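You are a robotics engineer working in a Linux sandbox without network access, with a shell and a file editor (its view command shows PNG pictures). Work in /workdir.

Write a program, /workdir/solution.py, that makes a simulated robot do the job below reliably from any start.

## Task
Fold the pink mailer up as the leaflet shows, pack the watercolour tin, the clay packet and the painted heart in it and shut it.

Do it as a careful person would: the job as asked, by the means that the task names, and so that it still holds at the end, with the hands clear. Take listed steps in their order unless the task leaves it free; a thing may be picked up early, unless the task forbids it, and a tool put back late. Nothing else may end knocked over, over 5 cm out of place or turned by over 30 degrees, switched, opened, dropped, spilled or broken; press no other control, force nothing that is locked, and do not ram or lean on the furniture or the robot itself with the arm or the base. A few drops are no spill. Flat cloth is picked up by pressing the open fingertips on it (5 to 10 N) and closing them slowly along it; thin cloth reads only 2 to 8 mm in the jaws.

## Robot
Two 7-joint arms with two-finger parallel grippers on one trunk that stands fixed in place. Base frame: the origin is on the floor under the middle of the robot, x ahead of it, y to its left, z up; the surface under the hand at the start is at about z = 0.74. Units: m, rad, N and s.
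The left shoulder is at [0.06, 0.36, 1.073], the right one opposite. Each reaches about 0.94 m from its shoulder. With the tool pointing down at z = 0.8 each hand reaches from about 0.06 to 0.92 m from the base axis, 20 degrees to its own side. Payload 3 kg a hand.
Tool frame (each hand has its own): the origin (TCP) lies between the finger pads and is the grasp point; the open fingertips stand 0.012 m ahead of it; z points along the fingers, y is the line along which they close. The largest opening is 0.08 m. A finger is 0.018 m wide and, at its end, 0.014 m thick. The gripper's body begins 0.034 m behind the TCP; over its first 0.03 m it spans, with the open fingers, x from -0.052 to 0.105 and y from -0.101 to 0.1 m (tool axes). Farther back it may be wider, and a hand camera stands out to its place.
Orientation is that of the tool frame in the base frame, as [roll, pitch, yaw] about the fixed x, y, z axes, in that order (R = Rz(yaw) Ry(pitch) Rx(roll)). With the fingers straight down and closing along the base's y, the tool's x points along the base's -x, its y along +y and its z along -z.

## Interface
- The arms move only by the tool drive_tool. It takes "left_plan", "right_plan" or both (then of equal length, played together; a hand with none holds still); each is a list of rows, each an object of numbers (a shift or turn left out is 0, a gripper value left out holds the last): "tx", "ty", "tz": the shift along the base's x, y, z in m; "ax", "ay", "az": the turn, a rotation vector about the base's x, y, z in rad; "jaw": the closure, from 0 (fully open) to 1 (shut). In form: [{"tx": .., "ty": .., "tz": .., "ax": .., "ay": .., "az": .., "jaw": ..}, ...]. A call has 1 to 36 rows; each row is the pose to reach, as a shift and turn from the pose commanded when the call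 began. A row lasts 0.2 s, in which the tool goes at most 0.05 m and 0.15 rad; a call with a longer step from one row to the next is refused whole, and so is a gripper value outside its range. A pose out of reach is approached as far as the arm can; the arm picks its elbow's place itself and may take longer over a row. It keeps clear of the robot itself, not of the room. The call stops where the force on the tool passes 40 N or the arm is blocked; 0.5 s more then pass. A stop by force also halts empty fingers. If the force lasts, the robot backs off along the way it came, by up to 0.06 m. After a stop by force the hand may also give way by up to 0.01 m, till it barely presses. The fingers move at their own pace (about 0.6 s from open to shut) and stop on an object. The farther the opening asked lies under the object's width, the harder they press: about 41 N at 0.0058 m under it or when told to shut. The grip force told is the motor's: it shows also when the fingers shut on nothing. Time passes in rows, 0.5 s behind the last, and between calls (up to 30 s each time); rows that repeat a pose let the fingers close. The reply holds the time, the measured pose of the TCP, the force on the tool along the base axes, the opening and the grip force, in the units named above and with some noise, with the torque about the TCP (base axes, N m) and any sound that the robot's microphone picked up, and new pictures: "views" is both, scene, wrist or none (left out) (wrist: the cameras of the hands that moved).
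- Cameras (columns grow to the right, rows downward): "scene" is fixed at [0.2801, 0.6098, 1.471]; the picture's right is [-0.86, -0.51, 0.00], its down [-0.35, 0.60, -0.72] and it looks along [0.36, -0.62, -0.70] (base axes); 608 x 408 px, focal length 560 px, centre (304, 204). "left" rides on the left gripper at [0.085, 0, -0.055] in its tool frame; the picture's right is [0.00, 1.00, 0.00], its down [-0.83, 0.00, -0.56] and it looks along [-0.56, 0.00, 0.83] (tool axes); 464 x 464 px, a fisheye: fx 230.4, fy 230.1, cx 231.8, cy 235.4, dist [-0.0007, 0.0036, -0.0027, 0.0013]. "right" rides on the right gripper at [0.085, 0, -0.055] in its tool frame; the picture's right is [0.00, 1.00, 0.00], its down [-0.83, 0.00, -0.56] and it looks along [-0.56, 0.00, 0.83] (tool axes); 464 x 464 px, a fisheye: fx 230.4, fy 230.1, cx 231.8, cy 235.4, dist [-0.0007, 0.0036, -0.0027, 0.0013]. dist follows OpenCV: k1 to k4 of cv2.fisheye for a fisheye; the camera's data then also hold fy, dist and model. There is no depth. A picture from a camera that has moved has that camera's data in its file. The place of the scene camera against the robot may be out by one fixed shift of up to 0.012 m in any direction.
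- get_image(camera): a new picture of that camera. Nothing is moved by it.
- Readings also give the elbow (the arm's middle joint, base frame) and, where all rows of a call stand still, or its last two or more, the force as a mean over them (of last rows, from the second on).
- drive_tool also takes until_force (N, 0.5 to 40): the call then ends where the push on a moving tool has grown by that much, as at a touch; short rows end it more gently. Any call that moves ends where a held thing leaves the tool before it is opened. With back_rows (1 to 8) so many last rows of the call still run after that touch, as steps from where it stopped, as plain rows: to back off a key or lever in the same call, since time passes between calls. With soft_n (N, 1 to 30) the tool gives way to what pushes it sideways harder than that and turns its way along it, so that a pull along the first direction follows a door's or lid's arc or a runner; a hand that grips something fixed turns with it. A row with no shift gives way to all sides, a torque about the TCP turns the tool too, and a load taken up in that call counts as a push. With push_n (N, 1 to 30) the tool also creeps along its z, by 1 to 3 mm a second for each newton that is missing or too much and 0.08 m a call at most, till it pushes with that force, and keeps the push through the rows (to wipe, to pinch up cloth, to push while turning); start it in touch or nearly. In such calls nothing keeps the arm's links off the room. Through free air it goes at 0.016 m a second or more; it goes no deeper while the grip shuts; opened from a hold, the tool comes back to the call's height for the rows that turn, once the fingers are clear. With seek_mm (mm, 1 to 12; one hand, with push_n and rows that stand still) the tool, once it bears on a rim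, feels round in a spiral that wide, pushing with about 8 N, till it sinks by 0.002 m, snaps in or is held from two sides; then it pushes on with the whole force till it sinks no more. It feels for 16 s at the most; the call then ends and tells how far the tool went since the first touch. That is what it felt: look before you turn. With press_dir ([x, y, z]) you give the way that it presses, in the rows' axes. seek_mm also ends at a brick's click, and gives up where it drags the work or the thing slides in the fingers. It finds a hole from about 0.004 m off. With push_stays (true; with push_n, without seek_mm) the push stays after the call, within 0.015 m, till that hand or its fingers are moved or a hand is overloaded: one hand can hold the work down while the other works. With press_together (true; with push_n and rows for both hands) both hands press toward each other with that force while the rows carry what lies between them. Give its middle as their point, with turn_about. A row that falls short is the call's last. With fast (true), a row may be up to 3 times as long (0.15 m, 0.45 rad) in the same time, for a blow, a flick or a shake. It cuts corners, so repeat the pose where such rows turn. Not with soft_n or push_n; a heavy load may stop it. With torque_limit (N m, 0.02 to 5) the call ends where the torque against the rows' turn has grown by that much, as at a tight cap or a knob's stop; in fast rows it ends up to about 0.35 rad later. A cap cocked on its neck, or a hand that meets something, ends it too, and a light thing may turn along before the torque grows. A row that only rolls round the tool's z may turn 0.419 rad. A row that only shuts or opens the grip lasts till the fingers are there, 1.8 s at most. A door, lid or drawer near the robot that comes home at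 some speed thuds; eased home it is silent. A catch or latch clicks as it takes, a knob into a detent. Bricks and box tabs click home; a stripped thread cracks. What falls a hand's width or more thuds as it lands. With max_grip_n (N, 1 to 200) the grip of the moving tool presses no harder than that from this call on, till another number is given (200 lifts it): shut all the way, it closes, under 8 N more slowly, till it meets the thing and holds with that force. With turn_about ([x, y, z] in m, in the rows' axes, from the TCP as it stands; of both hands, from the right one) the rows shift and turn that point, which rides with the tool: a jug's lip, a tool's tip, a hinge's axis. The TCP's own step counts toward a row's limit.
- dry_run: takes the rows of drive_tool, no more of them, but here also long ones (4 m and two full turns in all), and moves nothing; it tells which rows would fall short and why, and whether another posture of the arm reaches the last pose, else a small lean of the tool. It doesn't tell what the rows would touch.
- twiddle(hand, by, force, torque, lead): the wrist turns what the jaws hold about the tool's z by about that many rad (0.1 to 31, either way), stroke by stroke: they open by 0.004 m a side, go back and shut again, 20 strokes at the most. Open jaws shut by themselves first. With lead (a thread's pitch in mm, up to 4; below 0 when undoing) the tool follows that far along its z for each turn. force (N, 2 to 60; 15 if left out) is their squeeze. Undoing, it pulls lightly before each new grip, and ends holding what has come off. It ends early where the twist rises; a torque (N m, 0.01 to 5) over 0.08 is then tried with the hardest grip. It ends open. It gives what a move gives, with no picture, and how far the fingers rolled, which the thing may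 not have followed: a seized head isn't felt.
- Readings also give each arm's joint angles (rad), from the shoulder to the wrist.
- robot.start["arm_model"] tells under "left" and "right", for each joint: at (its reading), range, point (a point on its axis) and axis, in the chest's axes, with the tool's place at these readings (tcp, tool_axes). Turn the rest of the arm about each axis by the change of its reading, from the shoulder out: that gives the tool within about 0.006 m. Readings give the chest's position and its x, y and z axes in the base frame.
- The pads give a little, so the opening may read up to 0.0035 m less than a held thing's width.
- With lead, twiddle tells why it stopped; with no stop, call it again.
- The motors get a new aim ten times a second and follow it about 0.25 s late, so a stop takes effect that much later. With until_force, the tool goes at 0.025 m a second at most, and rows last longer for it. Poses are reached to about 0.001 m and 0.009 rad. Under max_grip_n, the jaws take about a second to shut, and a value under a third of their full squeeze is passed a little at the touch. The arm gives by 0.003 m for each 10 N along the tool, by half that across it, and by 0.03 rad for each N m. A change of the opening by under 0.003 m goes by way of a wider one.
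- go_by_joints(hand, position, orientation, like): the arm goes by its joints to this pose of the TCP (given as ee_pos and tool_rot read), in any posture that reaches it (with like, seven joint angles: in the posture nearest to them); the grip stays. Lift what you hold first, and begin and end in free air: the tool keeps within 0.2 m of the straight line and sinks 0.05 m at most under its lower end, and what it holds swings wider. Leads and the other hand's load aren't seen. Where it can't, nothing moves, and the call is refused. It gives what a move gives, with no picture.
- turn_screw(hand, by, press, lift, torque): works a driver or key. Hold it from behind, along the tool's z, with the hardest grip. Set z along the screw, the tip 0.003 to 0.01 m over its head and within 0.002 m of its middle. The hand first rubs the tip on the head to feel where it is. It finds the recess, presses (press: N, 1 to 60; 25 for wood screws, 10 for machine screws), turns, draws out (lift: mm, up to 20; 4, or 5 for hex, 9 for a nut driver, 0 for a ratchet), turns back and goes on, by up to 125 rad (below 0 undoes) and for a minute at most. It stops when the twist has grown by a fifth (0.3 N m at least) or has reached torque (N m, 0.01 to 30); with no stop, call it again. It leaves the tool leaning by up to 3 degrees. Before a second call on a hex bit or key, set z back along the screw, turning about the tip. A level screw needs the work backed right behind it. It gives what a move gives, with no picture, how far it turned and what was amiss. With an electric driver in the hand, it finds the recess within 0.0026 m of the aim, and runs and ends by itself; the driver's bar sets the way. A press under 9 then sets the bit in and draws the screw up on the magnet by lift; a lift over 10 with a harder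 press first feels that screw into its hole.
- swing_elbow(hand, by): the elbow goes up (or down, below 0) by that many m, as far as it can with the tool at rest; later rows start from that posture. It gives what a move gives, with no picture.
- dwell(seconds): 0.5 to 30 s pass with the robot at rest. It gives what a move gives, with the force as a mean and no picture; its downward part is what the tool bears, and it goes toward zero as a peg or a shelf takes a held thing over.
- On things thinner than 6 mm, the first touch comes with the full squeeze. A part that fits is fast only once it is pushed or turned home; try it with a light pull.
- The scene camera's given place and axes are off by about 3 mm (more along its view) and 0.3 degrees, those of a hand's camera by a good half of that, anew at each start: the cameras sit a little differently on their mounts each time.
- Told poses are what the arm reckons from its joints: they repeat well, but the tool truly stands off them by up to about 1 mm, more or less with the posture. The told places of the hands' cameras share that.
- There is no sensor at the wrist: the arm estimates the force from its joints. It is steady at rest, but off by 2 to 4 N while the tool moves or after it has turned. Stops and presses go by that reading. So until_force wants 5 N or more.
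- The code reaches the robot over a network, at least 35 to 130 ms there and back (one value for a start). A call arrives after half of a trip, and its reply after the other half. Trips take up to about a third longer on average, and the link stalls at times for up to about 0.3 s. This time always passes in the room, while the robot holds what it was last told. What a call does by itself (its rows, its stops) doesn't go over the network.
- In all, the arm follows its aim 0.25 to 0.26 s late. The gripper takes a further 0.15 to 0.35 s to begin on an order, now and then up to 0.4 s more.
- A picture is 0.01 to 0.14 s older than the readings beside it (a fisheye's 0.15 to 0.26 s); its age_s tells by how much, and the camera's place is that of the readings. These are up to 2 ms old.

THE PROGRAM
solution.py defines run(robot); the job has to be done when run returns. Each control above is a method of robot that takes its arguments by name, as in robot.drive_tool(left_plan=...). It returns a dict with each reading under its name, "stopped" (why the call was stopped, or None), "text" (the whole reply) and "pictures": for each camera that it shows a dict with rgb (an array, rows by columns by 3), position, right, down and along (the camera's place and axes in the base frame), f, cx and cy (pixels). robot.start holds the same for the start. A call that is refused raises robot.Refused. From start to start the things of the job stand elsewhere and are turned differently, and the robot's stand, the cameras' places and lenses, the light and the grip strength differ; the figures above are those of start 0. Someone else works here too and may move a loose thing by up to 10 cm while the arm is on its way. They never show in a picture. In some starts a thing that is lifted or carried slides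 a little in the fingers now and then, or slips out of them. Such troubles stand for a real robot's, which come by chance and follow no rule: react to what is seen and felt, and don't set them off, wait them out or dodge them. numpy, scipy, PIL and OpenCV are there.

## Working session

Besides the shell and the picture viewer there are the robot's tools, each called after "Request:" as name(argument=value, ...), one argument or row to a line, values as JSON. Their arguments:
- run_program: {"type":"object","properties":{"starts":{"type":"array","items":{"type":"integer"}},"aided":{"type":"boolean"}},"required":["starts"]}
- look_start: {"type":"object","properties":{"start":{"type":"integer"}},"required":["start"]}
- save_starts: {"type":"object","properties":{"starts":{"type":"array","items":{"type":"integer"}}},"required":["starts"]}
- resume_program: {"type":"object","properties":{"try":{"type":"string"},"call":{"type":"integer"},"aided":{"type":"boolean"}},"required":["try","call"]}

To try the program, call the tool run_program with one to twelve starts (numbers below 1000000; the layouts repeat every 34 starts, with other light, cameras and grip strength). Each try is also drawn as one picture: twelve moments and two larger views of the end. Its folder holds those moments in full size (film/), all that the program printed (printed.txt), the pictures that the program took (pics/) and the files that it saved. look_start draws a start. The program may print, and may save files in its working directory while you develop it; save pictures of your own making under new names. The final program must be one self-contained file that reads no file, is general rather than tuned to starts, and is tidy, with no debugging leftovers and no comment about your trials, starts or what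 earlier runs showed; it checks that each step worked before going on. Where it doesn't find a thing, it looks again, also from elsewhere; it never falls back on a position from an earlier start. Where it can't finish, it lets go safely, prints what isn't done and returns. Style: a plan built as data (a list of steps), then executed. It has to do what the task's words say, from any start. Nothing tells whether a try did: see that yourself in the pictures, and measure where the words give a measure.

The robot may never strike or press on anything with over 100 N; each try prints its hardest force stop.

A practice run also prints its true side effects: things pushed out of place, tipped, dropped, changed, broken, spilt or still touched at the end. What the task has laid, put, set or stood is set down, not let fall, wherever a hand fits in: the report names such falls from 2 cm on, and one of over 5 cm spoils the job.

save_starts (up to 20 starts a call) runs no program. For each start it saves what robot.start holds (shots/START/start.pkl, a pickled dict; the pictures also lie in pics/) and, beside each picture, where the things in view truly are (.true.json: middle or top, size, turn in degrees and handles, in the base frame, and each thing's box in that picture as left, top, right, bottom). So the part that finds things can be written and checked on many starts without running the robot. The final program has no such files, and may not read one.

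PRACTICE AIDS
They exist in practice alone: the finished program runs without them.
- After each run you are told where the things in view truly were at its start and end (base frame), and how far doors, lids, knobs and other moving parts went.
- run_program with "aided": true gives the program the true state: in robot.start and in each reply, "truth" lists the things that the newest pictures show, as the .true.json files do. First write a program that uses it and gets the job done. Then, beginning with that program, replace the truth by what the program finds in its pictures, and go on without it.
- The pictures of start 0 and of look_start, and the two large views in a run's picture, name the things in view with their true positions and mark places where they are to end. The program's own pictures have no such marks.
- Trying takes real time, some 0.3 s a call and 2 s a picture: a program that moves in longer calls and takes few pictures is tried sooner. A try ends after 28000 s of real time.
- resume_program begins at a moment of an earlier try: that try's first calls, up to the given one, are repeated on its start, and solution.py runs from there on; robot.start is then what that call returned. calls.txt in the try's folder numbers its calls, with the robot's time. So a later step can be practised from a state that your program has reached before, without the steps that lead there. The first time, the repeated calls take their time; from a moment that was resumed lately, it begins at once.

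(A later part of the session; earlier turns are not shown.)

Request:
resume_program(
  try="072_start187",
  call=131,
  aided=true,
)

```text
start 187: the program ran to its end; ended at 454 s after 90 calls; force stops 0; side effects: none; picture: runs/076_start187/film.png
truly, at the start (base frame, m): pink mailer middle [0.555, 0.164, 0.741], turned -79.0 degrees; watercolour tin middle [0.707, -0.192, 0.754], turned -85.0 degrees; pink mailer inside top [0.559, 0.165, 0.743], turned -79.0 degrees; clay packet middle [0.622, -0.193, 0.754], turned -94.0 degrees; painted heart middle [0.537, -0.195, 0.754], turned -79.0 degrees; gift board middle [0.622, -0.193, 0.743], turned -89.0 degrees; pink mailer right inner wall middle [0.592, -0.021, 0.741], turned to 0.0 degrees (shut 90.0, open 0.0); pink mailer back wall middle [0.639, 0.181, 0.741], turned to -0.0 degrees (shut 90.0, open 0.0); pink mailer front wall middle [0.471, 0.148, 0.741], turned to 0.0 degrees (shut 90.0, open 0.0); pink mailer left outer wall middle [0.531, 0.282, 0.741], turned to -0.0 degrees (shut 90.0, open 0.0); pink mailer left back ear middle [0.616, 0.288, 0.741], turned to 0.0 degrees (shut 90.0, open 0.0); flower centre middle [0.655, -0.535, 0.747], turned 0.0 degrees; flower centre middle [0.601, -0.535, 0.747], turned 0.0 degrees; pink mailer right outer wall middle [0.578, 0.047, 0.741], turned to -0.0 degrees (shut 90.0, open 0.0); pink mailer right back ear middle [0.658, 0.074, 0.741], turned to 0.0 degrees (shut 90.0, open 0.0); pink mailer right wall top middle [0.585, 0.013, 0.741], turned to 0.0 degrees (shut 90.0, open 0.0)
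truly, at the end (base frame, m): pink mailer middle [0.499, 0.186, 0.741], turned -81.0 degrees; watercolour tin middle [0.707, -0.192, 0.754], turned -85.0 degrees; clay packet middle [0.622, -0.193, 0.754], turned -94.0 degrees; painted heart middle [0.537, -0.195, 0.754], turned -79.0 degrees; pink mailer left lid wing middle [0.542, 0.295, 0.857], turned to 0.1 degrees (shut 90.0, open 0.0); pink mailer right lid wing middle [0.573, 0.097, 0.857], turned to 0.0 degrees (shut 90.0, open 0.0); pink mailer left wall top middle [0.486, 0.27, 0.805], turned to 89.8 degrees (shut 90.0, open 0.0); pink mailer right wall top middle [0.513, 0.102, 0.805], turned to 90.2 degrees (shut 90.0, open 0.0); pink mailer left outer wall middle [0.485, 0.274, 0.773], turned to 89.5 degrees (shut 90.0, open 0.0); pink mailer left front ear middle [0.454, 0.265, 0.773], turned to 89.4 degrees (shut 90.0, open 0.0); pink mailer right outer wall middle [0.513, 0.099, 0.773], turned to 89.5 degrees (shut 90.0, open 0.0); pink mailer left inner wall middle [0.486, 0.267, 0.774], turned to 89.6 degrees (shut 90.0, open 0.0); pink mailer right front ear middle [0.481, 0.097, 0.773], turned to 89.4 degrees (shut 90.0, open 0.0); pink mailer left back ear middle [0.517, 0.275, 0.773], turned to 89.4 degrees (shut 90.0, open 0.0); pink mailer right inner wall middle [0.512, 0.106, 0.774], turned to 89.2 degrees (shut 90.0, open 0.0); pink mailer right back ear middle [0.544, 0.107, 0.773], turned to 89.4 degrees (shut 90.0, open 0.0)
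truly, parts that move: pink mailer right inner wall turns from 90 (shut) to 0 (open) degrees: 0 at the start, 0 to 108.8 on the way, 89.2 at the end; pink mailer back wall turns from 90 (shut) to 0 (open) degrees: -0 at the start, -0 to 91.1 on the way, 87.2 at the end; pink mailer front wall turns from 90 (shut) to 0 (open) degrees: 0 at the start, 0 to 140.1 on the way, 86.8 at the end; pink mailer left outer wall turns from 90 (shut) to 0 (open) degrees: -0 at the start, -0.1 to 90.4 on the way, 89.5 at the end; pink mailer left back ear turns from 90 (shut) to 0 (open) degrees: 0 at the start, -1.4 to 136.2 on the way, 89.4 at the end; pink mailer right outer wall turns from 90 (shut) to 0 (open) degrees: -0 at the start, -0.1 to 90.4 on the way, 89.5 at the end; pink mailer right back ear turns from 90 (shut) to 0 (open) degrees: 0 at the start, -1.6 to 131.7 on the way, 89.4 at the end; pink mailer right wall top turns from 90 (shut) to 0 (open) degrees: 0 at the start, -0.6 to 95.4 on the way, 90.2 at the end
```

```bash
cd /workdir; cut -c1-170 runs/076_start187/log.txt; grep -A1 PRINT runs/051_start127/log.txt | cut -c1-200; for s in 058_start146 051_start123; do grep -B1 PRINT runs/$s/log.txt | head -2| cut -c1-150; done; cat src/{a_head,b_vision,c_arms,d_steps,e_plan}.py > solution.py && cp solution.py dev/final_v4.py && awk 'length>140' solution.py; python -c "import solution"
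```

```text
7 fold and lock the right wall call=1 t=254.4
   PRINT 19 the wall is not between the fingers
      RFE=80 RBE=77 front=81 back=84 floor=9 x=499 y=186
   fit q=0.98 1s x=498.9(-0.2) y=184.5(-2.5) floor=8.9(-0.3) front=82 back=78 RFE=93/80 RBE=78 RO=6 RT=-6/-0 RI=-5/0
   !! 50 lock_side 920 ['heard: click, click']
   fit q=0.99 1s x=499.7(+0.7) y=184.2(-1.8) floor=9.0(-0.2) front=84 back=90 RFE=90/89 RBE=84 RO=90/90 RT=91/90 RI=90/89
8 fold and lock the left wall call=63 t=392.0
   !! 79 lock_side 920 ['heard: click, click']
   fit q=0.99 1s x=499.0(-0.0) y=185.3(-0.7) floor=8.9(-0.3) front=87 back=85 LFE=90/89 LBE=90/89 LO=87/90 LT=91/90 LI=90/90
   PRINT 90 The mailer is folded, packed and shut.
END 453.4
   PRINT 182 the tabs did not click home
      LFE=92 LBE=74 RFE=90 RT=88 RI=92 front=88 RO=90 RBE=90 back=91 x=571 y=236
--
   PRINT 304 the fingers missed the wing
      LT=89 LBE=89 LO=90 LI=90 LFE=89 back=85 front=87 RT=87 RI=92 floor=-5 x=568 y=117
--
   PRINT 317 the fingers missed the wing
      LT=89 LBE=89 LO=90 LI=90 LFE=89 back=85 front=87 floor=-9 x=562 y=96
--
   PRINT 331 the fingers missed the wing
      LW=-4 tuck=-14 LT=89 LBE=89 LO=90 lid=2 LI=90 LFE=89 back=85 front=87 x=557 y=89
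--
   PRINT 393 The mailer is folded, packed and shut.
END 781.6
   !! 259 pack 1078 ['stopped in row 3 (right hand): the held thing left the tool; the commanded pose is now the measured one']
   PRINT 259 stopped in row 3 (right hand): the held thing left the tool; the commanded pose is now the measured one
   !! 230 pick_up 991 ['stopped in row 2 (right hand): the held thing left the tool; the commanded pose is now the measured one']
   PRINT 230 stopped in row 2 (right hand): the held thing left the tool; the commanded pose is now the measured one
```

Request:
run_program(
  starts=[192,200,201,202,203,204,205,206,207,208,209,210],
)

```text
start 192: the program ran to its end; ended at 672 s after 327 calls; force stops 0; side effects: none; picture: runs/077_start192/film.png
truly, at the start (base frame, m): pink mailer middle [0.523, 0.32, 0.741], turned -81.0 degrees; watercolour tin middle [0.64, -0.05, 0.754], turned -80.0 degrees; pink mailer inside top [0.527, 0.321, 0.743], turned -81.0 degrees; clay packet middle [0.556, -0.059, 0.754], turned -89.0 degrees; painted heart middle [0.471, -0.068, 0.754], turned -74.0 degrees; pink mailer front wall middle [0.439, 0.306, 0.741], turned to 0.0 degrees (shut 90.0, open 0.0); pink mailer left front ear middle [0.423, 0.414, 0.741], turned to -0.0 degrees (shut 90.0, open 0.0); pink mailer back wall middle [0.608, 0.334, 0.741], turned to -0.0 degrees (shut 90.0, open 0.0); pink mailer left outer wall middle [0.504, 0.438, 0.741], turned to -0.0 degrees (shut 90.0, open 0.0); pink mailer right front ear middle [0.458, 0.199, 0.741], turned to -0.0 degrees (shut 90.0, open 0.0); pink mailer right outer wall middle [0.543, 0.202, 0.741], turned to -0.0 degrees (shut 90.0, open 0.0); pink mailer left wall top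 middle [0.498, 0.473, 0.741], turned to 0.0 degrees (shut 90.0, open 0.0); pink mailer left back ear middle [0.589, 0.441, 0.741], turned to 0.0 degrees (shut 90.0, open 0.0); pink mailer right wall top middle [0.548, 0.167, 0.741], turned to 0.0 degrees (shut 90.0, open 0.0); pink mailer right back ear middle [0.624, 0.226, 0.741], turned to 0.0 degrees (shut 90.0, open 0.0); pink mailer left inner wall middle [0.493, 0.507, 0.741], turned to 0.0 degrees (shut 90.0, open 0.0)
truly, at the end (base frame, m): pink mailer middle [0.483, 0.196, 0.741], turned -89.0 degrees; pink mailer right wall top middle [0.485, 0.111, 0.805], turned to 89.1 degrees (shut 90.0, open 0.0); pink mailer left wall top middle [0.481, 0.281, 0.804], turned to 90.7 degrees (shut 90.0, open 0.0); gift board middle [0.556, -0.059, 0.743], turned -84.0 degrees; pink mailer right outer wall middle [0.485, 0.107, 0.773], turned to 89.6 degrees (shut 90.0, open 0.0); pink mailer left outer wall middle [0.481, 0.284, 0.773], turned to 89.6 degrees (shut 90.0, open 0.0); pink mailer right inner wall middle [0.485, 0.115, 0.774], turned to 90.2 degrees (shut 90.0, open 0.0); pink mailer lid middle [0.483, 0.196, 0.802], turned to 91.3 degrees (shut 90.0, open 0.0); pink mailer front wall middle [0.427, 0.195, 0.773], turned to 86.7 degrees (shut 90.0, open 0.0); short stem middle [0.447, -0.458, 0.807], turned -90.0 degrees; tallest stem middle [0.555, -0.458, 0.827], turned -90.0 degrees; shortest stem middle [0.501, -0.458, 0.797], turned -90.0 degrees
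truly, parts that move: pink mailer front wall turns from 90 (shut) to 0 (open) degrees: 0 at the start, 0 to 140.3 on the way, 86.7 at the end; pink mailer left front ear turns from 90 (shut) to 0 (open) degrees: -0 at the start, -7.9 to 137.8 on the way, 89.4 at the end; pink mailer back wall turns from 90 (shut) to 0 (open) degrees: -0 at the start, -0 to 91.2 on the way, 91.2 at the end; pink mailer left outer wall turns from 90 (shut) to 0 (open) degrees: -0 at the start, -0.1 to 90.4 on the way, 89.6 at the end; pink mailer right front ear turns from 90 (shut) to 0 (open) degrees: -0 at the start, -7.9 to 138.6 on the way, 89.4 at the end; pink mailer right outer wall turns from 90 (shut) to 0 (open) degrees: -0 at the start, -0 to 90.4 on the way, 89.6 at the end; pink mailer left wall top turns from 90 (shut) to 0 (open) degrees: 0 at the start, -0.6 to 97.6 on the way, 90.7 at the end; pink mailer left back ear turns from 90 (shut) to 0 (open) degrees: 0 at the start, -1.4 to 129.6 on the way, 89.5 at the end
The mailer is folded, packed and shut.

start 200: the program ran to its end; ended at 658 s after 325 calls; force stops 0; side effects: none; picture: runs/077_start200/film.png
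truly, at the start (base frame, m): pink mailer middle [0.556, 0.313, 0.741], turned -98.0 degrees; watercolour tin middle [0.685, -0.09, 0.754], turned -93.0 degrees; pink mailer inside top [0.56, 0.312, 0.743], turned -98.0 degrees; clay packet middle [0.6, -0.08, 0.754], turned -102.0 degrees; painted heart middle [0.515, -0.07, 0.754], turned -87.0 degrees; pink mailer left front ear middle [0.488, 0.432, 0.741], turned to -0.0 degrees (shut 90.0, open 0.0); pink mailer left outer wall middle [0.573, 0.432, 0.741], turned to -0.0 degrees (shut 90.0, open 0.0); pink mailer front wall middle [0.472, 0.325, 0.741], turned to 0.0 degrees (shut 90.0, open 0.0); pink mailer left wall top middle [0.578, 0.466, 0.741], turned to 0.0 degrees (shut 90.0, open 0.0); pink mailer left inner wall middle [0.583, 0.5, 0.741], turned to 0.0 degrees (shut 90.0, open 0.0); pink mailer left back ear middle [0.655, 0.409, 0.741], turned to 0.0 degrees (shut 90.0, open 0.0); pink mailer back wall middle [0.641, 0.301, 0.741], turned to -0.0 degrees (shut 90.0, open 0.0); pink mailer right front ear middle [0.458, 0.217, 0.741], turned to -0.0 degrees (shut 90.0, open 0.0); pink mailer right outer wall middle [0.54, 0.194, 0.741], turned to -0.0 degrees (shut 90.0, open 0.0); gift board middle [0.6, -0.08, 0.743], turned -97.0 degrees; pink mailer left lid wing middle [0.738, 0.389, 0.741], turned to 0.0 degrees (shut 90.0, open 0.0)
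truly, at the end (base frame, m): pink mailer left wall top middle [0.509, 0.272, 0.805], turned to 89.8 degrees (shut 90.0, open 0.0); pink mailer right wall top middle [0.506, 0.102, 0.805], turned to 88.6 degrees (shut 90.0, open 0.0); pink mailer left outer wall middle [0.509, 0.276, 0.773], turned to 89.6 degrees (shut 90.0, open 0.0); pink mailer right outer wall middle [0.506, 0.099, 0.773], turned to 89.6 degrees (shut 90.0, open 0.0); pink mailer left inner wall middle [0.509, 0.269, 0.774], turned to 89.5 degrees (shut 90.0, open 0.0); gift board middle [0.6, -0.08, 0.743], turned -97.0 degrees; pink mailer lid middle [0.508, 0.187, 0.802], turned to 91.3 degrees (shut 90.0, open 0.0); pink mailer tuck flap middle [0.456, 0.188, 0.772], turned to 88.2 degrees (shut 90.0, open 0.0); pink mailer front wall middle [0.452, 0.188, 0.773], turned to 86.5 degrees (shut 90.0, open 0.0); flower centre middle [0.493, -0.385, 0.747], turned 0.0 degrees; flower centre middle [0.547, -0.385, 0.747], turned 0.0 degrees; short stem middle [0.497, -0.458, 0.807], turned -90.0 degrees; shortest stem middle [0.551, -0.458, 0.797], turned -90.0 degrees; tallest stem middle [0.605, -0.458, 0.827], turned -90.0 degrees
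truly, parts that move: pink mailer left front ear turns from 90 (shut) to 0 (open) degrees: -0 at the start, -6.7 to 137.3 on the way, 89.4 at the end; pink mailer left outer wall turns from 90 (shut) to 0 (open) degrees: -0 at the start, -0 to 90.4 on the way, 89.6 at the end; pink mailer front wall turns from 90 (shut) to 0 (open) degrees: 0 at the start, 0 to 139.6 on the way, 86.5 at the end; pink mailer left wall top turns from 90 (shut) to 0 (open) degrees: 0 at the start, -0.5 to 99.1 on the way, 89.8 at the end; pink mailer left inner wall turns from 90 (shut) to 0 (open) degrees: 0 at the start, 0 to 100 on the way, 89.5 at the end; pink mailer left back ear turns from 90 (shut) to 0 (open) degrees: 0 at the start, -1.4 to 133.9 on the way, 89.5 at the end; pink mailer back wall turns from 90 (shut) to 0 (open) degrees: -0 at the start, -0 to 91.2 on the way, 91.2 at the end; pink mailer right front ear turns from 90 (shut) to 0 (open) degrees: -0 at the start, -6.7 to 139 on the way, 89.4 at the end
The mailer is folded, packed and shut.

start 201: the program ran to its end; ended at 665 s after 325 calls; force stops 0; side effects: none; picture: runs/077_start201/film.png
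truly, at the start (base frame, m): pink mailer middle [0.504, 0.108, 0.741], turned -102.0 degrees; watercolour tin middle [0.651, -0.26, 0.754], turned -91.0 degrees; pink mailer inside top [0.508, 0.107, 0.743], turned -102.0 degrees; clay packet middle [0.567, -0.252, 0.754], turned -100.0 degrees; painted heart middle [0.481, -0.244, 0.754], turned -85.0 degrees; pink mailer back wall middle [0.588, 0.09, 0.741], turned to -0.0 degrees (shut 90.0, open 0.0); pink mailer left back ear middle [0.608, 0.197, 0.741], turned to 0.0 degrees (shut 90.0, open 0.0); pink mailer lid middle [0.67, 0.073, 0.741], turned to -0.0 degrees (shut 90.0, open 0.0); pink mailer left lid wing middle [0.69, 0.171, 0.741], turned to 0.0 degrees (shut 90.0, open 0.0); pink mailer left outer wall middle [0.528, 0.225, 0.741], turned to -0.0 degrees (shut 90.0, open 0.0); pink mailer left wall top middle [0.536, 0.259, 0.741], turned to 0.0 degrees (shut 90.0, open 0.0); pink mailer right back ear middle [0.564, -0.016, 0.741], turned to 0.0 degrees (shut 90.0, open 0.0); pink mailer left inner wall middle [0.543, 0.293, 0.741], turned to 0.0 degrees (shut 90.0, open 0.0); pink mailer right lid wing middle [0.649, -0.025, 0.741], turned to 0.0 degrees (shut 90.0, open 0.0); pink mailer front wall middle [0.42, 0.125, 0.741], turned to -0.0 degrees (shut 90.0, open 0.0); pink mailer tuck flap middle [0.748, 0.057, 0.741], turned to -0.0 degrees (shut 90.0, open 0.0)
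truly, at the end (base frame, m): pink mailer right wall top middle [0.477, 0.045, 0.805], turned to 89.5 degrees (shut 90.0, open 0.0); pink mailer left wall top middle [0.475, 0.215, 0.805], turned to 89.5 degrees (shut 90.0, open 0.0); pink mailer right outer wall middle [0.477, 0.041, 0.773], turned to 89.6 degrees (shut 90.0, open 0.0); pink mailer left outer wall middle [0.475, 0.218, 0.773], turned to 89.6 degrees (shut 90.0, open 0.0); pink mailer right inner wall middle [0.477, 0.049, 0.774], turned to 89.9 degrees (shut 90.0, open 0.0); pink mailer left inner wall middle [0.475, 0.211, 0.774], turned to 89.9 degrees (shut 90.0, open 0.0); pink mailer lid middle [0.476, 0.13, 0.802], turned to 91.3 degrees (shut 90.0, open 0.0); gift board middle [0.567, -0.252, 0.743], turned -95.0 degrees; pink mailer tuck flap middle [0.424, 0.129, 0.772], turned to 88.2 degrees (shut 90.0, open 0.0); pink mailer front wall middle [0.42, 0.129, 0.773], turned to 86.8 degrees (shut 90.0, open 0.0); yellow napkin middle [0.808, 0.481, 0.764], its own corners [[0.841, 0.467, 0.744], [0.88, 0.404, 0.751], [0.726, 0.531, 0.741], [0.82, 0.546, 0.74]], 21% lying open
truly, parts that move: pink mailer back wall turns from 90 (shut) to 0 (open) degrees: -0 at the start, -0 to 91.2 on the way, 91.2 at the end; pink mailer left back ear turns from 90 (shut) to 0 (open) degrees: 0 at the start, -1.4 to 131.6 on the way, 89.5 at the end; pink mailer lid turns from 90 (shut) to 0 (open) degrees: -0 at the start, -2.7 to 91.3 on the way, 91.3 at the end; pink mailer left lid wing turns from 90 (shut) to 0 (open) degrees: 0 at the start, -0.1 to 127.5 on the way, 89 at the end; pink mailer left outer wall turns from 90 (shut) to 0 (open) degrees: -0 at the start, -0 to 90.4 on the way, 89.6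 at the end; pink mailer left wall top turns from 90 (shut) to 0 (open) degrees: 0 at the start, -0.6 to 98.7 on the way, 89.5 at the end; pink mailer right back ear turns from 90 (shut) to 0 (open) degrees: 0 at the start, -1.5 to 136.4 on the way, 89.5 at the end; pink mailer left inner wall turns from 90 (shut) to 0 (open) degrees: 0 at the start, 0 to 100.3 on the way, 89.9 at the end
The mailer is folded, packed and shut.

start 202: the program ran to its end; ended at 655 s after 318 calls; force stops 0; side effects: none; picture: runs/077_start202/film.png
truly, at the start (base frame, m): pink mailer middle [0.563, 0.158, 0.741], turned -95.0 degrees; watercolour tin middle [0.693, -0.209, 0.754], turned -78.0 degrees; pink mailer inside top [0.567, 0.158, 0.743], turned -95.0 degrees; clay packet middle [0.609, -0.221, 0.754], turned -87.0 degrees; painted heart middle [0.524, -0.233, 0.754], turned -72.0 degrees; gift board middle [0.609, -0.221, 0.743], turned -82.0 degrees; pink mailer left back ear middle [0.655, 0.259, 0.741], turned to 0.0 degrees (shut 90.0, open 0.0); pink mailer left outer wall middle [0.572, 0.277, 0.741], turned to -0.0 degrees (shut 90.0, open 0.0); pink mailer left wall top middle [0.575, 0.312, 0.741], turned to 0.0 degrees (shut 90.0, open 0.0); pink mailer left inner wall middle [0.578, 0.346, 0.741], turned to 0.0 degrees (shut 90.0, open 0.0); pink mailer back wall middle [0.648, 0.151, 0.741], turned to -0.0 degrees (shut 90.0, open 0.0); pink mailer left front ear middle [0.488, 0.273, 0.741], turned to -0.0 degrees (shut 90.0, open 0.0); pink mailer left lid wing middle [0.74, 0.244, 0.741], turned to 0.0 degrees (shut 90.0, open 0.0); pink mailer right inner wall middle [0.547, -0.031, 0.741], turned to 0.0 degrees (shut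 90.0, open 0.0); pink mailer front wall middle [0.478, 0.165, 0.741], turned to 0.0 degrees (shut 90.0, open 0.0); pink mailer lid middle [0.732, 0.144, 0.741], turned to -0.0 degrees (shut 90.0, open 0.0)
truly, at the end (base frame, m): pink mailer right wall top middle [0.507, 0.082, 0.805], turned to 88.9 degrees (shut 90.0, open 0.0); pink mailer left wall top middle [0.506, 0.252, 0.805], turned to 90.3 degrees (shut 90.0, open 0.0); pink mailer right outer wall middle [0.507, 0.079, 0.773], turned to 89.6 degrees (shut 90.0, open 0.0); pink mailer left outer wall middle [0.506, 0.256, 0.773], turned to 89.6 degrees (shut 90.0, open 0.0); pink mailer right inner wall middle [0.507, 0.086, 0.774], turned to 90.4 degrees (shut 90.0, open 0.0); pink mailer lid middle [0.507, 0.167, 0.802], turned to 91.3 degrees (shut 90.0, open 0.0); gift board middle [0.609, -0.221, 0.743], turned -82.0 degrees; pink mailer front wall middle [0.451, 0.167, 0.773], turned to 87.0 degrees (shut 90.0, open 0.0); yellow napkin middle [0.858, 0.531, 0.764], its own corners [[0.891, 0.517, 0.744], [0.93, 0.454, 0.751], [0.776, 0.581, 0.741], [0.87, 0.596, 0.74]], 21% lying open
truly, parts that move: pink mailer left back ear turns from 90 (shut) to 0 (open) degrees: 0 at the start, -1.4 to 132.2 on the way, 89.5 at the end; pink mailer left outer wall turns from 90 (shut) to 0 (open) degrees: -0 at the start, -0 to 90.4 on the way, 89.6 at the end; pink mailer left wall top turns from 90 (shut) to 0 (open) degrees: 0 at the start, -0.5 to 99.2 on the way, 90.3 at the end; pink mailer left inner wall turns from 90 (shut) to 0 (open) degrees: 0 at the start, 0 to 108.4 on the way, 89.1 at the end; pink mailer back wall turns from 90 (shut) to 0 (open) degrees: -0 at the start, -0 to 91.2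 on the way, 91.2 at the end; pink mailer left front ear turns from 90 (shut) to 0 (open) degrees: -0 at the start, -6.9 to 136.9 on the way, 89.4 at the end; pink mailer left lid wing turns from 90 (shut) to 0 (open) degrees: 0 at the start, 0 to 130.6 on the way, 89 at the end; pink mailer right inner wall turns from 90 (shut) to 0 (open) degrees: 0 at the start, 0 to 109.6 on the way, 90.4 at the end
The mailer is folded, packed and shut.

start 203: the program ran to its end; ended at 665 s after 324 calls; force stops 0; side effects: none; picture: runs/077_start203/film.png
truly, at the start (base frame, m): pink mailer middle [0.639, 0.203, 0.741], turned -91.0 degrees; watercolour tin middle [0.741, -0.205, 0.754], turned -81.0 degrees; pink mailer inside top [0.643, 0.203, 0.743], turned -91.0 degrees; clay packet middle [0.656, -0.212, 0.754], turned -90.0 degrees; painted heart middle [0.57, -0.219, 0.754], turned -75.0 degrees; pink mailer front wall middle [0.553, 0.204, 0.741], turned to 0.0 degrees (shut 90.0, open 0.0); pink mailer left front ear middle [0.556, 0.313, 0.741], turned to -0.0 degrees (shut 90.0, open 0.0); gift board middle [0.656, -0.212, 0.743], turned -85.0 degrees; tallest stem middle [0.655, -0.558, 0.827], turned -90.0 degrees; pink mailer right front ear middle [0.553, 0.095, 0.741], turned to -0.0 degrees (shut 90.0, open 0.0); flower centre middle [0.597, -0.485, 0.747], turned 0.0 degrees; flower centre middle [0.651, -0.485, 0.747], turned 0.0 degrees; flower centre middle [0.543, -0.485, 0.747], turned 0.0 degrees; short stem middle [0.547, -0.558, 0.807], turned -90.0 degrees; shortest stem middle [0.601, -0.558, 0.797], turned -90.0 degrees; pink mailer left outer wall middle [0.64, 0.323, 0.741], turned to -0.0 degrees (shut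 90.0, open 0.0)
truly, at the end (base frame, m): pink mailer right wall top middle [0.569, 0.051, 0.805], turned to 89.5 degrees (shut 90.0, open 0.0); pink mailer left wall top middle [0.567, 0.222, 0.805], turned to 89.9 degrees (shut 90.0, open 0.0); pink mailer right outer wall middle [0.569, 0.048, 0.773], turned to 89.6 degrees (shut 90.0, open 0.0); pink mailer left outer wall middle [0.567, 0.225, 0.773], turned to 89.6 degrees (shut 90.0, open 0.0); pink mailer right inner wall middle [0.569, 0.055, 0.774], turned to 89.8 degrees (shut 90.0, open 0.0); pink mailer left lid wing middle [0.569, 0.214, 0.779], turned to 89.0 degrees (shut 90.0, open 0.0); gift board middle [0.656, -0.212, 0.743], turned -85.0 degrees; pink mailer lid middle [0.568, 0.136, 0.802], turned to 91.3 degrees (shut 90.0, open 0.0); pink mailer tuck flap middle [0.517, 0.136, 0.772], turned to 88.2 degrees (shut 90.0, open 0.0); pink mailer front wall middle [0.512, 0.136, 0.773], turned to 86.6 degrees (shut 90.0, open 0.0); flower centre middle [0.543, -0.485, 0.747], turned 0.0 degrees; flower centre middle [0.597, -0.485, 0.747], turned 0.0 degrees; flower centre middle [0.651, -0.485, 0.747], turned 0.0 degrees
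truly, parts that move: pink mailer front wall turns from 90 (shut) to 0 (open) degrees: 0 at the start, 0 to 140.3 on the way, 86.6 at the end; pink mailer left front ear turns from 90 (shut) to 0 (open) degrees: -0 at the start, -8 to 136.2 on the way, 89.4 at the end; pink mailer right front ear turns from 90 (shut) to 0 (open) degrees: -0 at the start, -8 to 137.6 on the way, 89.4 at the end; pink mailer left outer wall turns from 90 (shut) to 0 (open) degrees: -0 at the start, -0.2 to 90.4 on the way, 89.6 at the end; pink mailer right inner wall turns from 90 (shut) to 0 (open) degrees: 0 at the start, 0 to 108.5 on the way, 89.8 at the end; pink mailer left inner wall turns from 90 (shut) to 0 (open) degrees: 0 at the start, 0 to 101.2 on the way, 89.4 at the end; pink mailer left wall top turns from 90 (shut) to 0 (open) degrees: 0 at the start, -0.5 to 98.7 on the way, 89.9 at the end; pink mailer right wall top turns from 90 (shut) to 0 (open) degrees: 0 at the start, -0.6 to 96.2 on the way, 89.5 at the end
The mailer is folded, packed and shut.

start 204: the program ran to its end; ended at 701 s after 348 calls; force stops 0; side effects: none; picture: runs/077_start204/film.png
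truly, at the start (base frame, m): pink mailer middle [0.563, 0.075, 0.741], turned -90.0 degrees; watercolour tin middle [0.635, -0.308, 0.754], turned -91.0 degrees; pink mailer inside top [0.567, 0.075, 0.743], turned -90.0 degrees; clay packet middle [0.55, -0.301, 0.754], turned -100.0 degrees; painted heart middle [0.465, -0.294, 0.754], turned -85.0 degrees; gift board middle [0.55, -0.301, 0.743], turned -95.0 degrees; pink mailer back wall middle [0.649, 0.075, 0.741], turned to -0.0 degrees (shut 90.0, open 0.0); pink mailer left back ear middle [0.647, 0.184, 0.741], turned to 0.0 degrees (shut 90.0, open 0.0); pink mailer left outer wall middle [0.563, 0.195, 0.741], turned to -0.0 degrees (shut 90.0, open 0.0); pink mailer left wall top middle [0.563, 0.23, 0.741], turned to 0.0 degrees (shut 90.0, open 0.0); pink mailer lid middle [0.732, 0.075, 0.741], turned to -0.0 degrees (shut 90.0, open 0.0); pink mailer left lid wing middle [0.733, 0.175, 0.741], turned to 0.0 degrees (shut 90.0, open 0.0); pink mailer front wall middle [0.478, 0.075, 0.741], turned to 0.0 degrees (shut 90.0, open 0.0); pink mailer left front ear middle [0.479, 0.184, 0.741], turned to -0.0 degrees (shut 90.0, open 0.0); pink mailer left inner wall middle [0.563, 0.264, 0.741], turned to 0.0 degrees (shut 90.0, open 0.0); pink mailer right back ear middle [0.647, -0.034, 0.741], turned to 0.0 degrees (shut 90.0, open 0.0)
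truly, at the end (base frame, m): pink mailer right wall top middle [0.483, 0.033, 0.805], turned to 89.5 degrees (shut 90.0, open 0.0); pink mailer left wall top middle [0.484, 0.203, 0.805], turned to 89.6 degrees (shut 90.0, open 0.0); pink mailer right outer wall middle [0.483, 0.03, 0.773], turned to 89.6 degrees (shut 90.0, open 0.0); pink mailer left outer wall middle [0.484, 0.207, 0.773], turned to 89.6 degrees (shut 90.0, open 0.0); pink mailer right inner wall middle [0.483, 0.037, 0.774], turned to 89.8 degrees (shut 90.0, open 0.0); pink mailer left inner wall middle [0.484, 0.199, 0.774], turned to 89.8 degrees (shut 90.0, open 0.0); pink mailer lid middle [0.484, 0.118, 0.802], turned to 91.3 degrees (shut 90.0, open 0.0); gift board middle [0.55, -0.3, 0.743], turned -95.0 degrees; pink mailer tuck flap middle [0.432, 0.118, 0.772], turned to 88.2 degrees (shut 90.0, open 0.0); pink mailer front wall middle [0.428, 0.118, 0.773], turned to 86.5 degrees (shut 90.0, open 0.0); yellow napkin middle [0.808, 0.481, 0.764], its own corners [[0.841, 0.467, 0.744], [0.88, 0.404, 0.751], [0.726, 0.531, 0.741], [0.82, 0.546, 0.74]], 21% lying open
truly, parts that move: pink mailer back wall turns from 90 (shut) to 0 (open) degrees: -0 at the start, -0 to 91.2 on the way, 91.2 at the end; pink mailer left back ear turns from 90 (shut) to 0 (open) degrees: 0 at the start, -1.4 to 131.6 on the way, 89.5 at the end; pink mailer left outer wall turns from 90 (shut) to 0 (open) degrees: -0 at the start, -0.1 to 90.4 on the way, 89.6 at the end; pink mailer left wall top turns from 90 (shut) to 0 (open) degrees: 0 at the start, -0.6 to 97.9 on the way, 89.6 at the end; pink mailer lid turns from 90 (shut) to 0 (open) degrees: -0 at the start, -4.3 to 91.3 on the way, 91.3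 at the end; pink mailer left lid wing turns from 90 (shut) to 0 (open) degrees: 0 at the start, 0 to 130.8 on the way, 89 at the end; pink mailer front wall turns from 90 (shut) to 0 (open) degrees: 0 at the start, 0 to 139.8 on the way, 86.5 at the end; pink mailer left front ear turns from 90 (shut) to 0 (open) degrees: -0 at the start, -6.9 to 139 on the way, 89.4 at the end
Trouble while trying to pack the painted heart: stopped in row 13 (right hand): the held thing left the tool; the commanded pose is now the measured one
The mailer is folded, packed and shut.

start 205: the program ran to its end; ended at 650 s after 324 calls; force stops 0; side effects: none; picture: runs/077_start205/film.png
truly, at the start (base frame, m): pink mailer middle [0.643, 0.204, 0.741], turned -91.0 degrees; watercolour tin middle [0.735, -0.188, 0.754], turned -88.0 degrees; pink mailer inside top [0.647, 0.204, 0.743], turned -91.0 degrees; clay packet middle [0.65, -0.186, 0.754], turned -97.0 degrees; painted heart middle [0.564, -0.184, 0.754], turned -82.0 degrees; pink mailer front wall middle [0.558, 0.206, 0.741], turned to 0.0 degrees (shut 90.0, open 0.0); pink mailer left front ear middle [0.561, 0.314, 0.741], turned to -0.0 degrees (shut 90.0, open 0.0); pink mailer left outer wall middle [0.645, 0.324, 0.741], turned to -0.0 degrees (shut 90.0, open 0.0); pink mailer right front ear middle [0.557, 0.097, 0.741], turned to -0.0 degrees (shut 90.0, open 0.0); pink mailer left wall top middle [0.646, 0.359, 0.741], turned to 0.0 degrees (shut 90.0, open 0.0); pink mailer right outer wall middle [0.641, 0.084, 0.741], turned to -0.0 degrees (shut 90.0, open 0.0); pink mailer back wall middle [0.729, 0.202, 0.741], turned to -0.0 degrees (shut 90.0, open 0.0); gift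 board middle [0.65, -0.186, 0.743], turned -92.0 degrees; pink mailer left back ear middle [0.729, 0.311, 0.741], turned to 0.0 degrees (shut 90.0, open 0.0); pink mailer left inner wall middle [0.647, 0.393, 0.741], turned to 0.0 degrees (shut 90.0, open 0.0); pink mailer right wall top middle [0.64, 0.049, 0.741], turned to 0.0 degrees (shut 90.0, open 0.0)
truly, at the end (base frame, m): pink mailer right wall top middle [0.561, 0.052, 0.805], turned to 88.2 degrees (shut 90.0, open 0.0); pink mailer left wall top middle [0.554, 0.223, 0.805], turned to 89.4 degrees (shut 90.0, open 0.0); pink mailer right outer wall middle [0.561, 0.049, 0.773], turned to 89.6 degrees (shut 90.0, open 0.0); pink mailer left outer wall middle [0.554, 0.226, 0.773], turned to 89.6 degrees (shut 90.0, open 0.0); pink mailer right inner wall middle [0.561, 0.056, 0.774], turned to 91.2 degrees (shut 90.0, open 0.0); pink mailer left inner wall middle [0.554, 0.219, 0.774], turned to 89.9 degrees (shut 90.0, open 0.0); gift board middle [0.65, -0.186, 0.743], turned -92.0 degrees; pink mailer lid middle [0.558, 0.138, 0.802], turned to 91.3 degrees (shut 90.0, open 0.0); pink mailer front wall middle [0.502, 0.135, 0.773], turned to 86.4 degrees (shut 90.0, open 0.0)
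truly, parts that move: pink mailer front wall turns from 90 (shut) to 0 (open) degrees: 0 at the start, 0 to 139.2 on the way, 86.4 at the end; pink mailer left front ear turns from 90 (shut) to 0 (open) degrees: -0 at the start, -6.3 to 139.4 on the way, 89.4 at the end; pink mailer left outer wall turns from 90 (shut) to 0 (open) degrees: -0 at the start, -0.2 to 90.4 on the way, 89.6 at the end; pink mailer right front ear turns from 90 (shut) to 0 (open) degrees: -0 at the start, -6.3 to 142 on the way, 89.4 at the end; pink mailer left wall top turns from 90 (shut) to 0 (open) degrees: 0 at the start, -0.5 to 96.9 on the way, 89.4 at the end; pink mailer right outer wall turns from 90 (shut) to 0 (open) degrees: -0 at the start, -0.2 to 90.4 on the way, 89.6 at the end; pink mailer back wall turns from 90 (shut) to 0 (open) degrees: -0 at the start, -0 to 91.2 on the way, 91.2 at the end; pink mailer left back ear turns from 90 (shut) to 0 (open) degrees: 0 at the start, -1.3 to 128 on the way, 89.5 at the end
The mailer is folded, packed and shut.

start 206: the program ran to its end; ended at 644 s after 317 calls; force stops 0; side effects: none; picture: runs/077_start206/film.png
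truly, at the start (base frame, m): pink mailer middle [0.567, 0.205, 0.741], turned -94.0 degrees; watercolour tin middle [0.683, -0.214, 0.754], turned -85.0 degrees; pink mailer inside top [0.571, 0.204, 0.743], turned -94.0 degrees; clay packet middle [0.598, -0.216, 0.754], turned -94.0 degrees; painted heart middle [0.512, -0.218, 0.754], turned -79.0 degrees; pink mailer back wall middle [0.652, 0.198, 0.741], turned to -0.0 degrees (shut 90.0, open 0.0); pink mailer front wall middle [0.482, 0.211, 0.741], turned to 0.0 degrees (shut 90.0, open 0.0); pink mailer right outer wall middle [0.558, 0.085, 0.741], turned to -0.0 degrees (shut 90.0, open 0.0); pink mailer right back ear middle [0.643, 0.09, 0.741], turned to 0.0 degrees (shut 90.0, open 0.0); pink mailer left outer wall middle [0.576, 0.324, 0.741], turned to -0.0 degrees (shut 90.0, open 0.0); pink mailer left back ear middle [0.659, 0.307, 0.741], turned to 0.0 degrees (shut 90.0, open 0.0); pink mailer right front ear middle [0.475, 0.103, 0.741], turned to -0.0 degrees (shut 90.0, open 0.0); pink mailer right wall top middle [0.555, 0.05, 0.741], turned to 0.0 degrees (shut 90.0, open 0.0); pink mailer lid middle [0.736, 0.192, 0.741], turned to -0.0 degrees (shut 90.0, open 0.0); pink mailer left front ear middle [0.491, 0.32, 0.741], turned to -0.0 degrees (shut 90.0, open 0.0); pink mailer left wall top middle [0.579, 0.359, 0.741], turned to 0.0 degrees (shut 90.0, open 0.0)
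truly, at the end (base frame, m): pink mailer left wall top middle [0.5, 0.248, 0.805], turned to 90.1 degrees (shut 90.0, open 0.0); pink mailer right wall top middle [0.501, 0.077, 0.805], turned to 89.0 degrees (shut 90.0, open 0.0); pink mailer left outer wall middle [0.5, 0.251, 0.773], turned to 89.6 degrees (shut 90.0, open 0.0); pink mailer right outer wall middle [0.501, 0.074, 0.773], turned to 89.6 degrees (shut 90.0, open 0.0); pink mailer left inner wall middle [0.5, 0.244, 0.774], turned to 89.2 degrees (shut 90.0, open 0.0); pink mailer right inner wall middle [0.501, 0.081, 0.774], turned to 90.3 degrees (shut 90.0, open 0.0); pink mailer lid middle [0.501, 0.163, 0.802], turned to 91.3 degrees (shut 90.0, open 0.0); gift board middle [0.598, -0.216, 0.743], turned -89.0 degrees; pink mailer tuck flap middle [0.449, 0.162, 0.772], turned to 88.2 degrees (shut 90.0, open 0.0); pink mailer front wall middle [0.445, 0.162, 0.773], turned to 86.5 degrees (shut 90.0, open 0.0)
truly, parts that move: pink mailer back wall turns from 90 (shut) to 0 (open) degrees: -0 at the start, -0 to 91.2 on the way, 91.2 at the end; pink mailer front wall turns from 90 (shut) to 0 (open) degrees: 0 at the start, 0 to 139.7 on the way, 86.5 at the end; pink mailer right outer wall turns from 90 (shut) to 0 (open) degrees: -0 at the start, -0.1 to 90.4 on the way, 89.6 at the end; pink mailer right back ear turns from 90 (shut) to 0 (open) degrees: 0 at the start, -1.7 to 132.1 on the way, 89.5 at the end; pink mailer left outer wall turns from 90 (shut) to 0 (open) degrees: -0 at the start, -0 to 90.4 on the way, 89.6 at the end; pink mailer left back ear turns from 90 (shut) to 0 (open) degrees: 0 at the start, -1.4 to 132.7 on the way, 89.5 at the end; pink mailer right front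 ear turns from 90 (shut) to 0 (open) degrees: -0 at the start, -6.7 to 137.4 on the way, 89.4 at the end; pink mailer right wall top turns from 90 (shut) to 0 (open) degrees: 0 at the start, -0.6 to 94.9 on the way, 89 at the end
The mailer is folded, packed and shut.

start 207: the program ran to its end; ended at 670 s after 340 calls; force stops 0; side effects: none; picture: runs/077_start207/film.png
truly, at the start (base frame, m): pink mailer middle [0.529, 0.211, 0.741], turned -85.0 degrees; watercolour tin middle [0.63, -0.186, 0.754], turned -91.0 degrees; pink mailer inside top [0.533, 0.212, 0.743], turned -85.0 degrees; clay packet middle [0.545, -0.179, 0.754], turned -100.0 degrees; painted heart middle [0.459, -0.172, 0.754], turned -85.0 degrees; pink mailer left back ear middle [0.604, 0.326, 0.741], turned to 0.0 degrees (shut 90.0, open 0.0); gift board middle [0.545, -0.179, 0.743], turned -95.0 degrees; pink mailer back wall middle [0.614, 0.218, 0.741], turned to -0.0 degrees (shut 90.0, open 0.0); pink mailer left lid wing middle [0.69, 0.325, 0.741], turned to 0.0 degrees (shut 90.0, open 0.0); pink mailer left outer wall middle [0.519, 0.331, 0.741], turned to -0.0 degrees (shut 90.0, open 0.0); pink mailer lid middle [0.698, 0.225, 0.741], turned to -0.0 degrees (shut 90.0, open 0.0); pink mailer left wall top middle [0.517, 0.366, 0.741], turned to 0.0 degrees (shut 90.0, open 0.0); pink mailer left inner wall middle [0.514, 0.4, 0.741], turned to 0.0 degrees (shut 90.0, open 0.0); pink mailer left front ear middle [0.436, 0.313, 0.741], turned to -0.0 degrees (shut 90.0, open 0.0); pink mailer tuck flap middle [0.778, 0.231, 0.741], turned to -0.0 degrees (shut 90.0, open 0.0); pink mailer right inner wall middle [0.544, 0.023, 0.741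], turned to 0.0 degrees (shut 90.0, open 0.0)
truly, at the end (base frame, m): pink mailer left wall top middle [0.486, 0.295, 0.805], turned to 89.4 degrees (shut 90.0, open 0.0); pink mailer right wall top middle [0.483, 0.124, 0.805], turned to 88.3 degrees (shut 90.0, open 0.0); pink mailer left outer wall middle [0.486, 0.298, 0.773], turned to 89.6 degrees (shut 90.0, open 0.0); pink mailer right outer wall middle [0.483, 0.121, 0.773], turned to 89.6 degrees (shut 90.0, open 0.0); pink mailer left inner wall middle [0.486, 0.291, 0.774], turned to 90.0 degrees (shut 90.0, open 0.0); pink mailer right inner wall middle [0.483, 0.128, 0.774], turned to 91.1 degrees (shut 90.0, open 0.0); gift board middle [0.545, -0.179, 0.743], turned -95.0 degrees; pink mailer lid middle [0.485, 0.209, 0.802], turned to 91.3 degrees (shut 90.0, open 0.0); pink mailer front wall middle [0.429, 0.21, 0.773], turned to 86.7 degrees (shut 90.0, open 0.0); yellow napkin middle [0.808, 0.581, 0.764], its own corners [[0.841, 0.567, 0.744], [0.88, 0.504, 0.751], [0.726, 0.631, 0.741], [0.82, 0.646, 0.74]], 21% lying open
truly, parts that move: pink mailer left back ear turns from 90 (shut) to 0 (open) degrees: 0 at the start, -1.3 to 133.5 on the way, 89.5 at the end; pink mailer back wall turns from 90 (shut) to 0 (open) degrees: -0 at the start, -0 to 91.2 on the way, 91.2 at the end; pink mailer left lid wing turns from 90 (shut) to 0 (open) degrees: 0 at the start, 0 to 131.6 on the way, 89 at the end; pink mailer left outer wall turns from 90 (shut) to 0 (open) degrees: -0 at the start, -0.1 to 90.4 on the way, 89.6 at the end; pink mailer lid turns from 90 (shut) to 0 (open) degrees: -0 at the start, -3.3 to 91.3 on the way, 91.3 at the end; pink mailer left wall top turns from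 90 (shut) to 0 (open) degrees: 0 at the start, -0.6 to 99 on the way, 89.4 at the end; pink mailer left inner wall turns from 90 (shut) to 0 (open) degrees: 0 at the start, 0 to 108.9 on the way, 90 at the end; pink mailer left front ear turns from 90 (shut) to 0 (open) degrees: -0 at the start, -8 to 135.7 on the way, 89.4 at the end
Trouble while trying to pack the painted heart: stopped in row 2 (right hand): the held thing left the tool; the commanded pose is now the measured one
The mailer is folded, packed and shut.

start 208: the program ran to its end; ended at 664 s after 317 calls; force stops 0; side effects: none; picture: runs/077_start208/film.png
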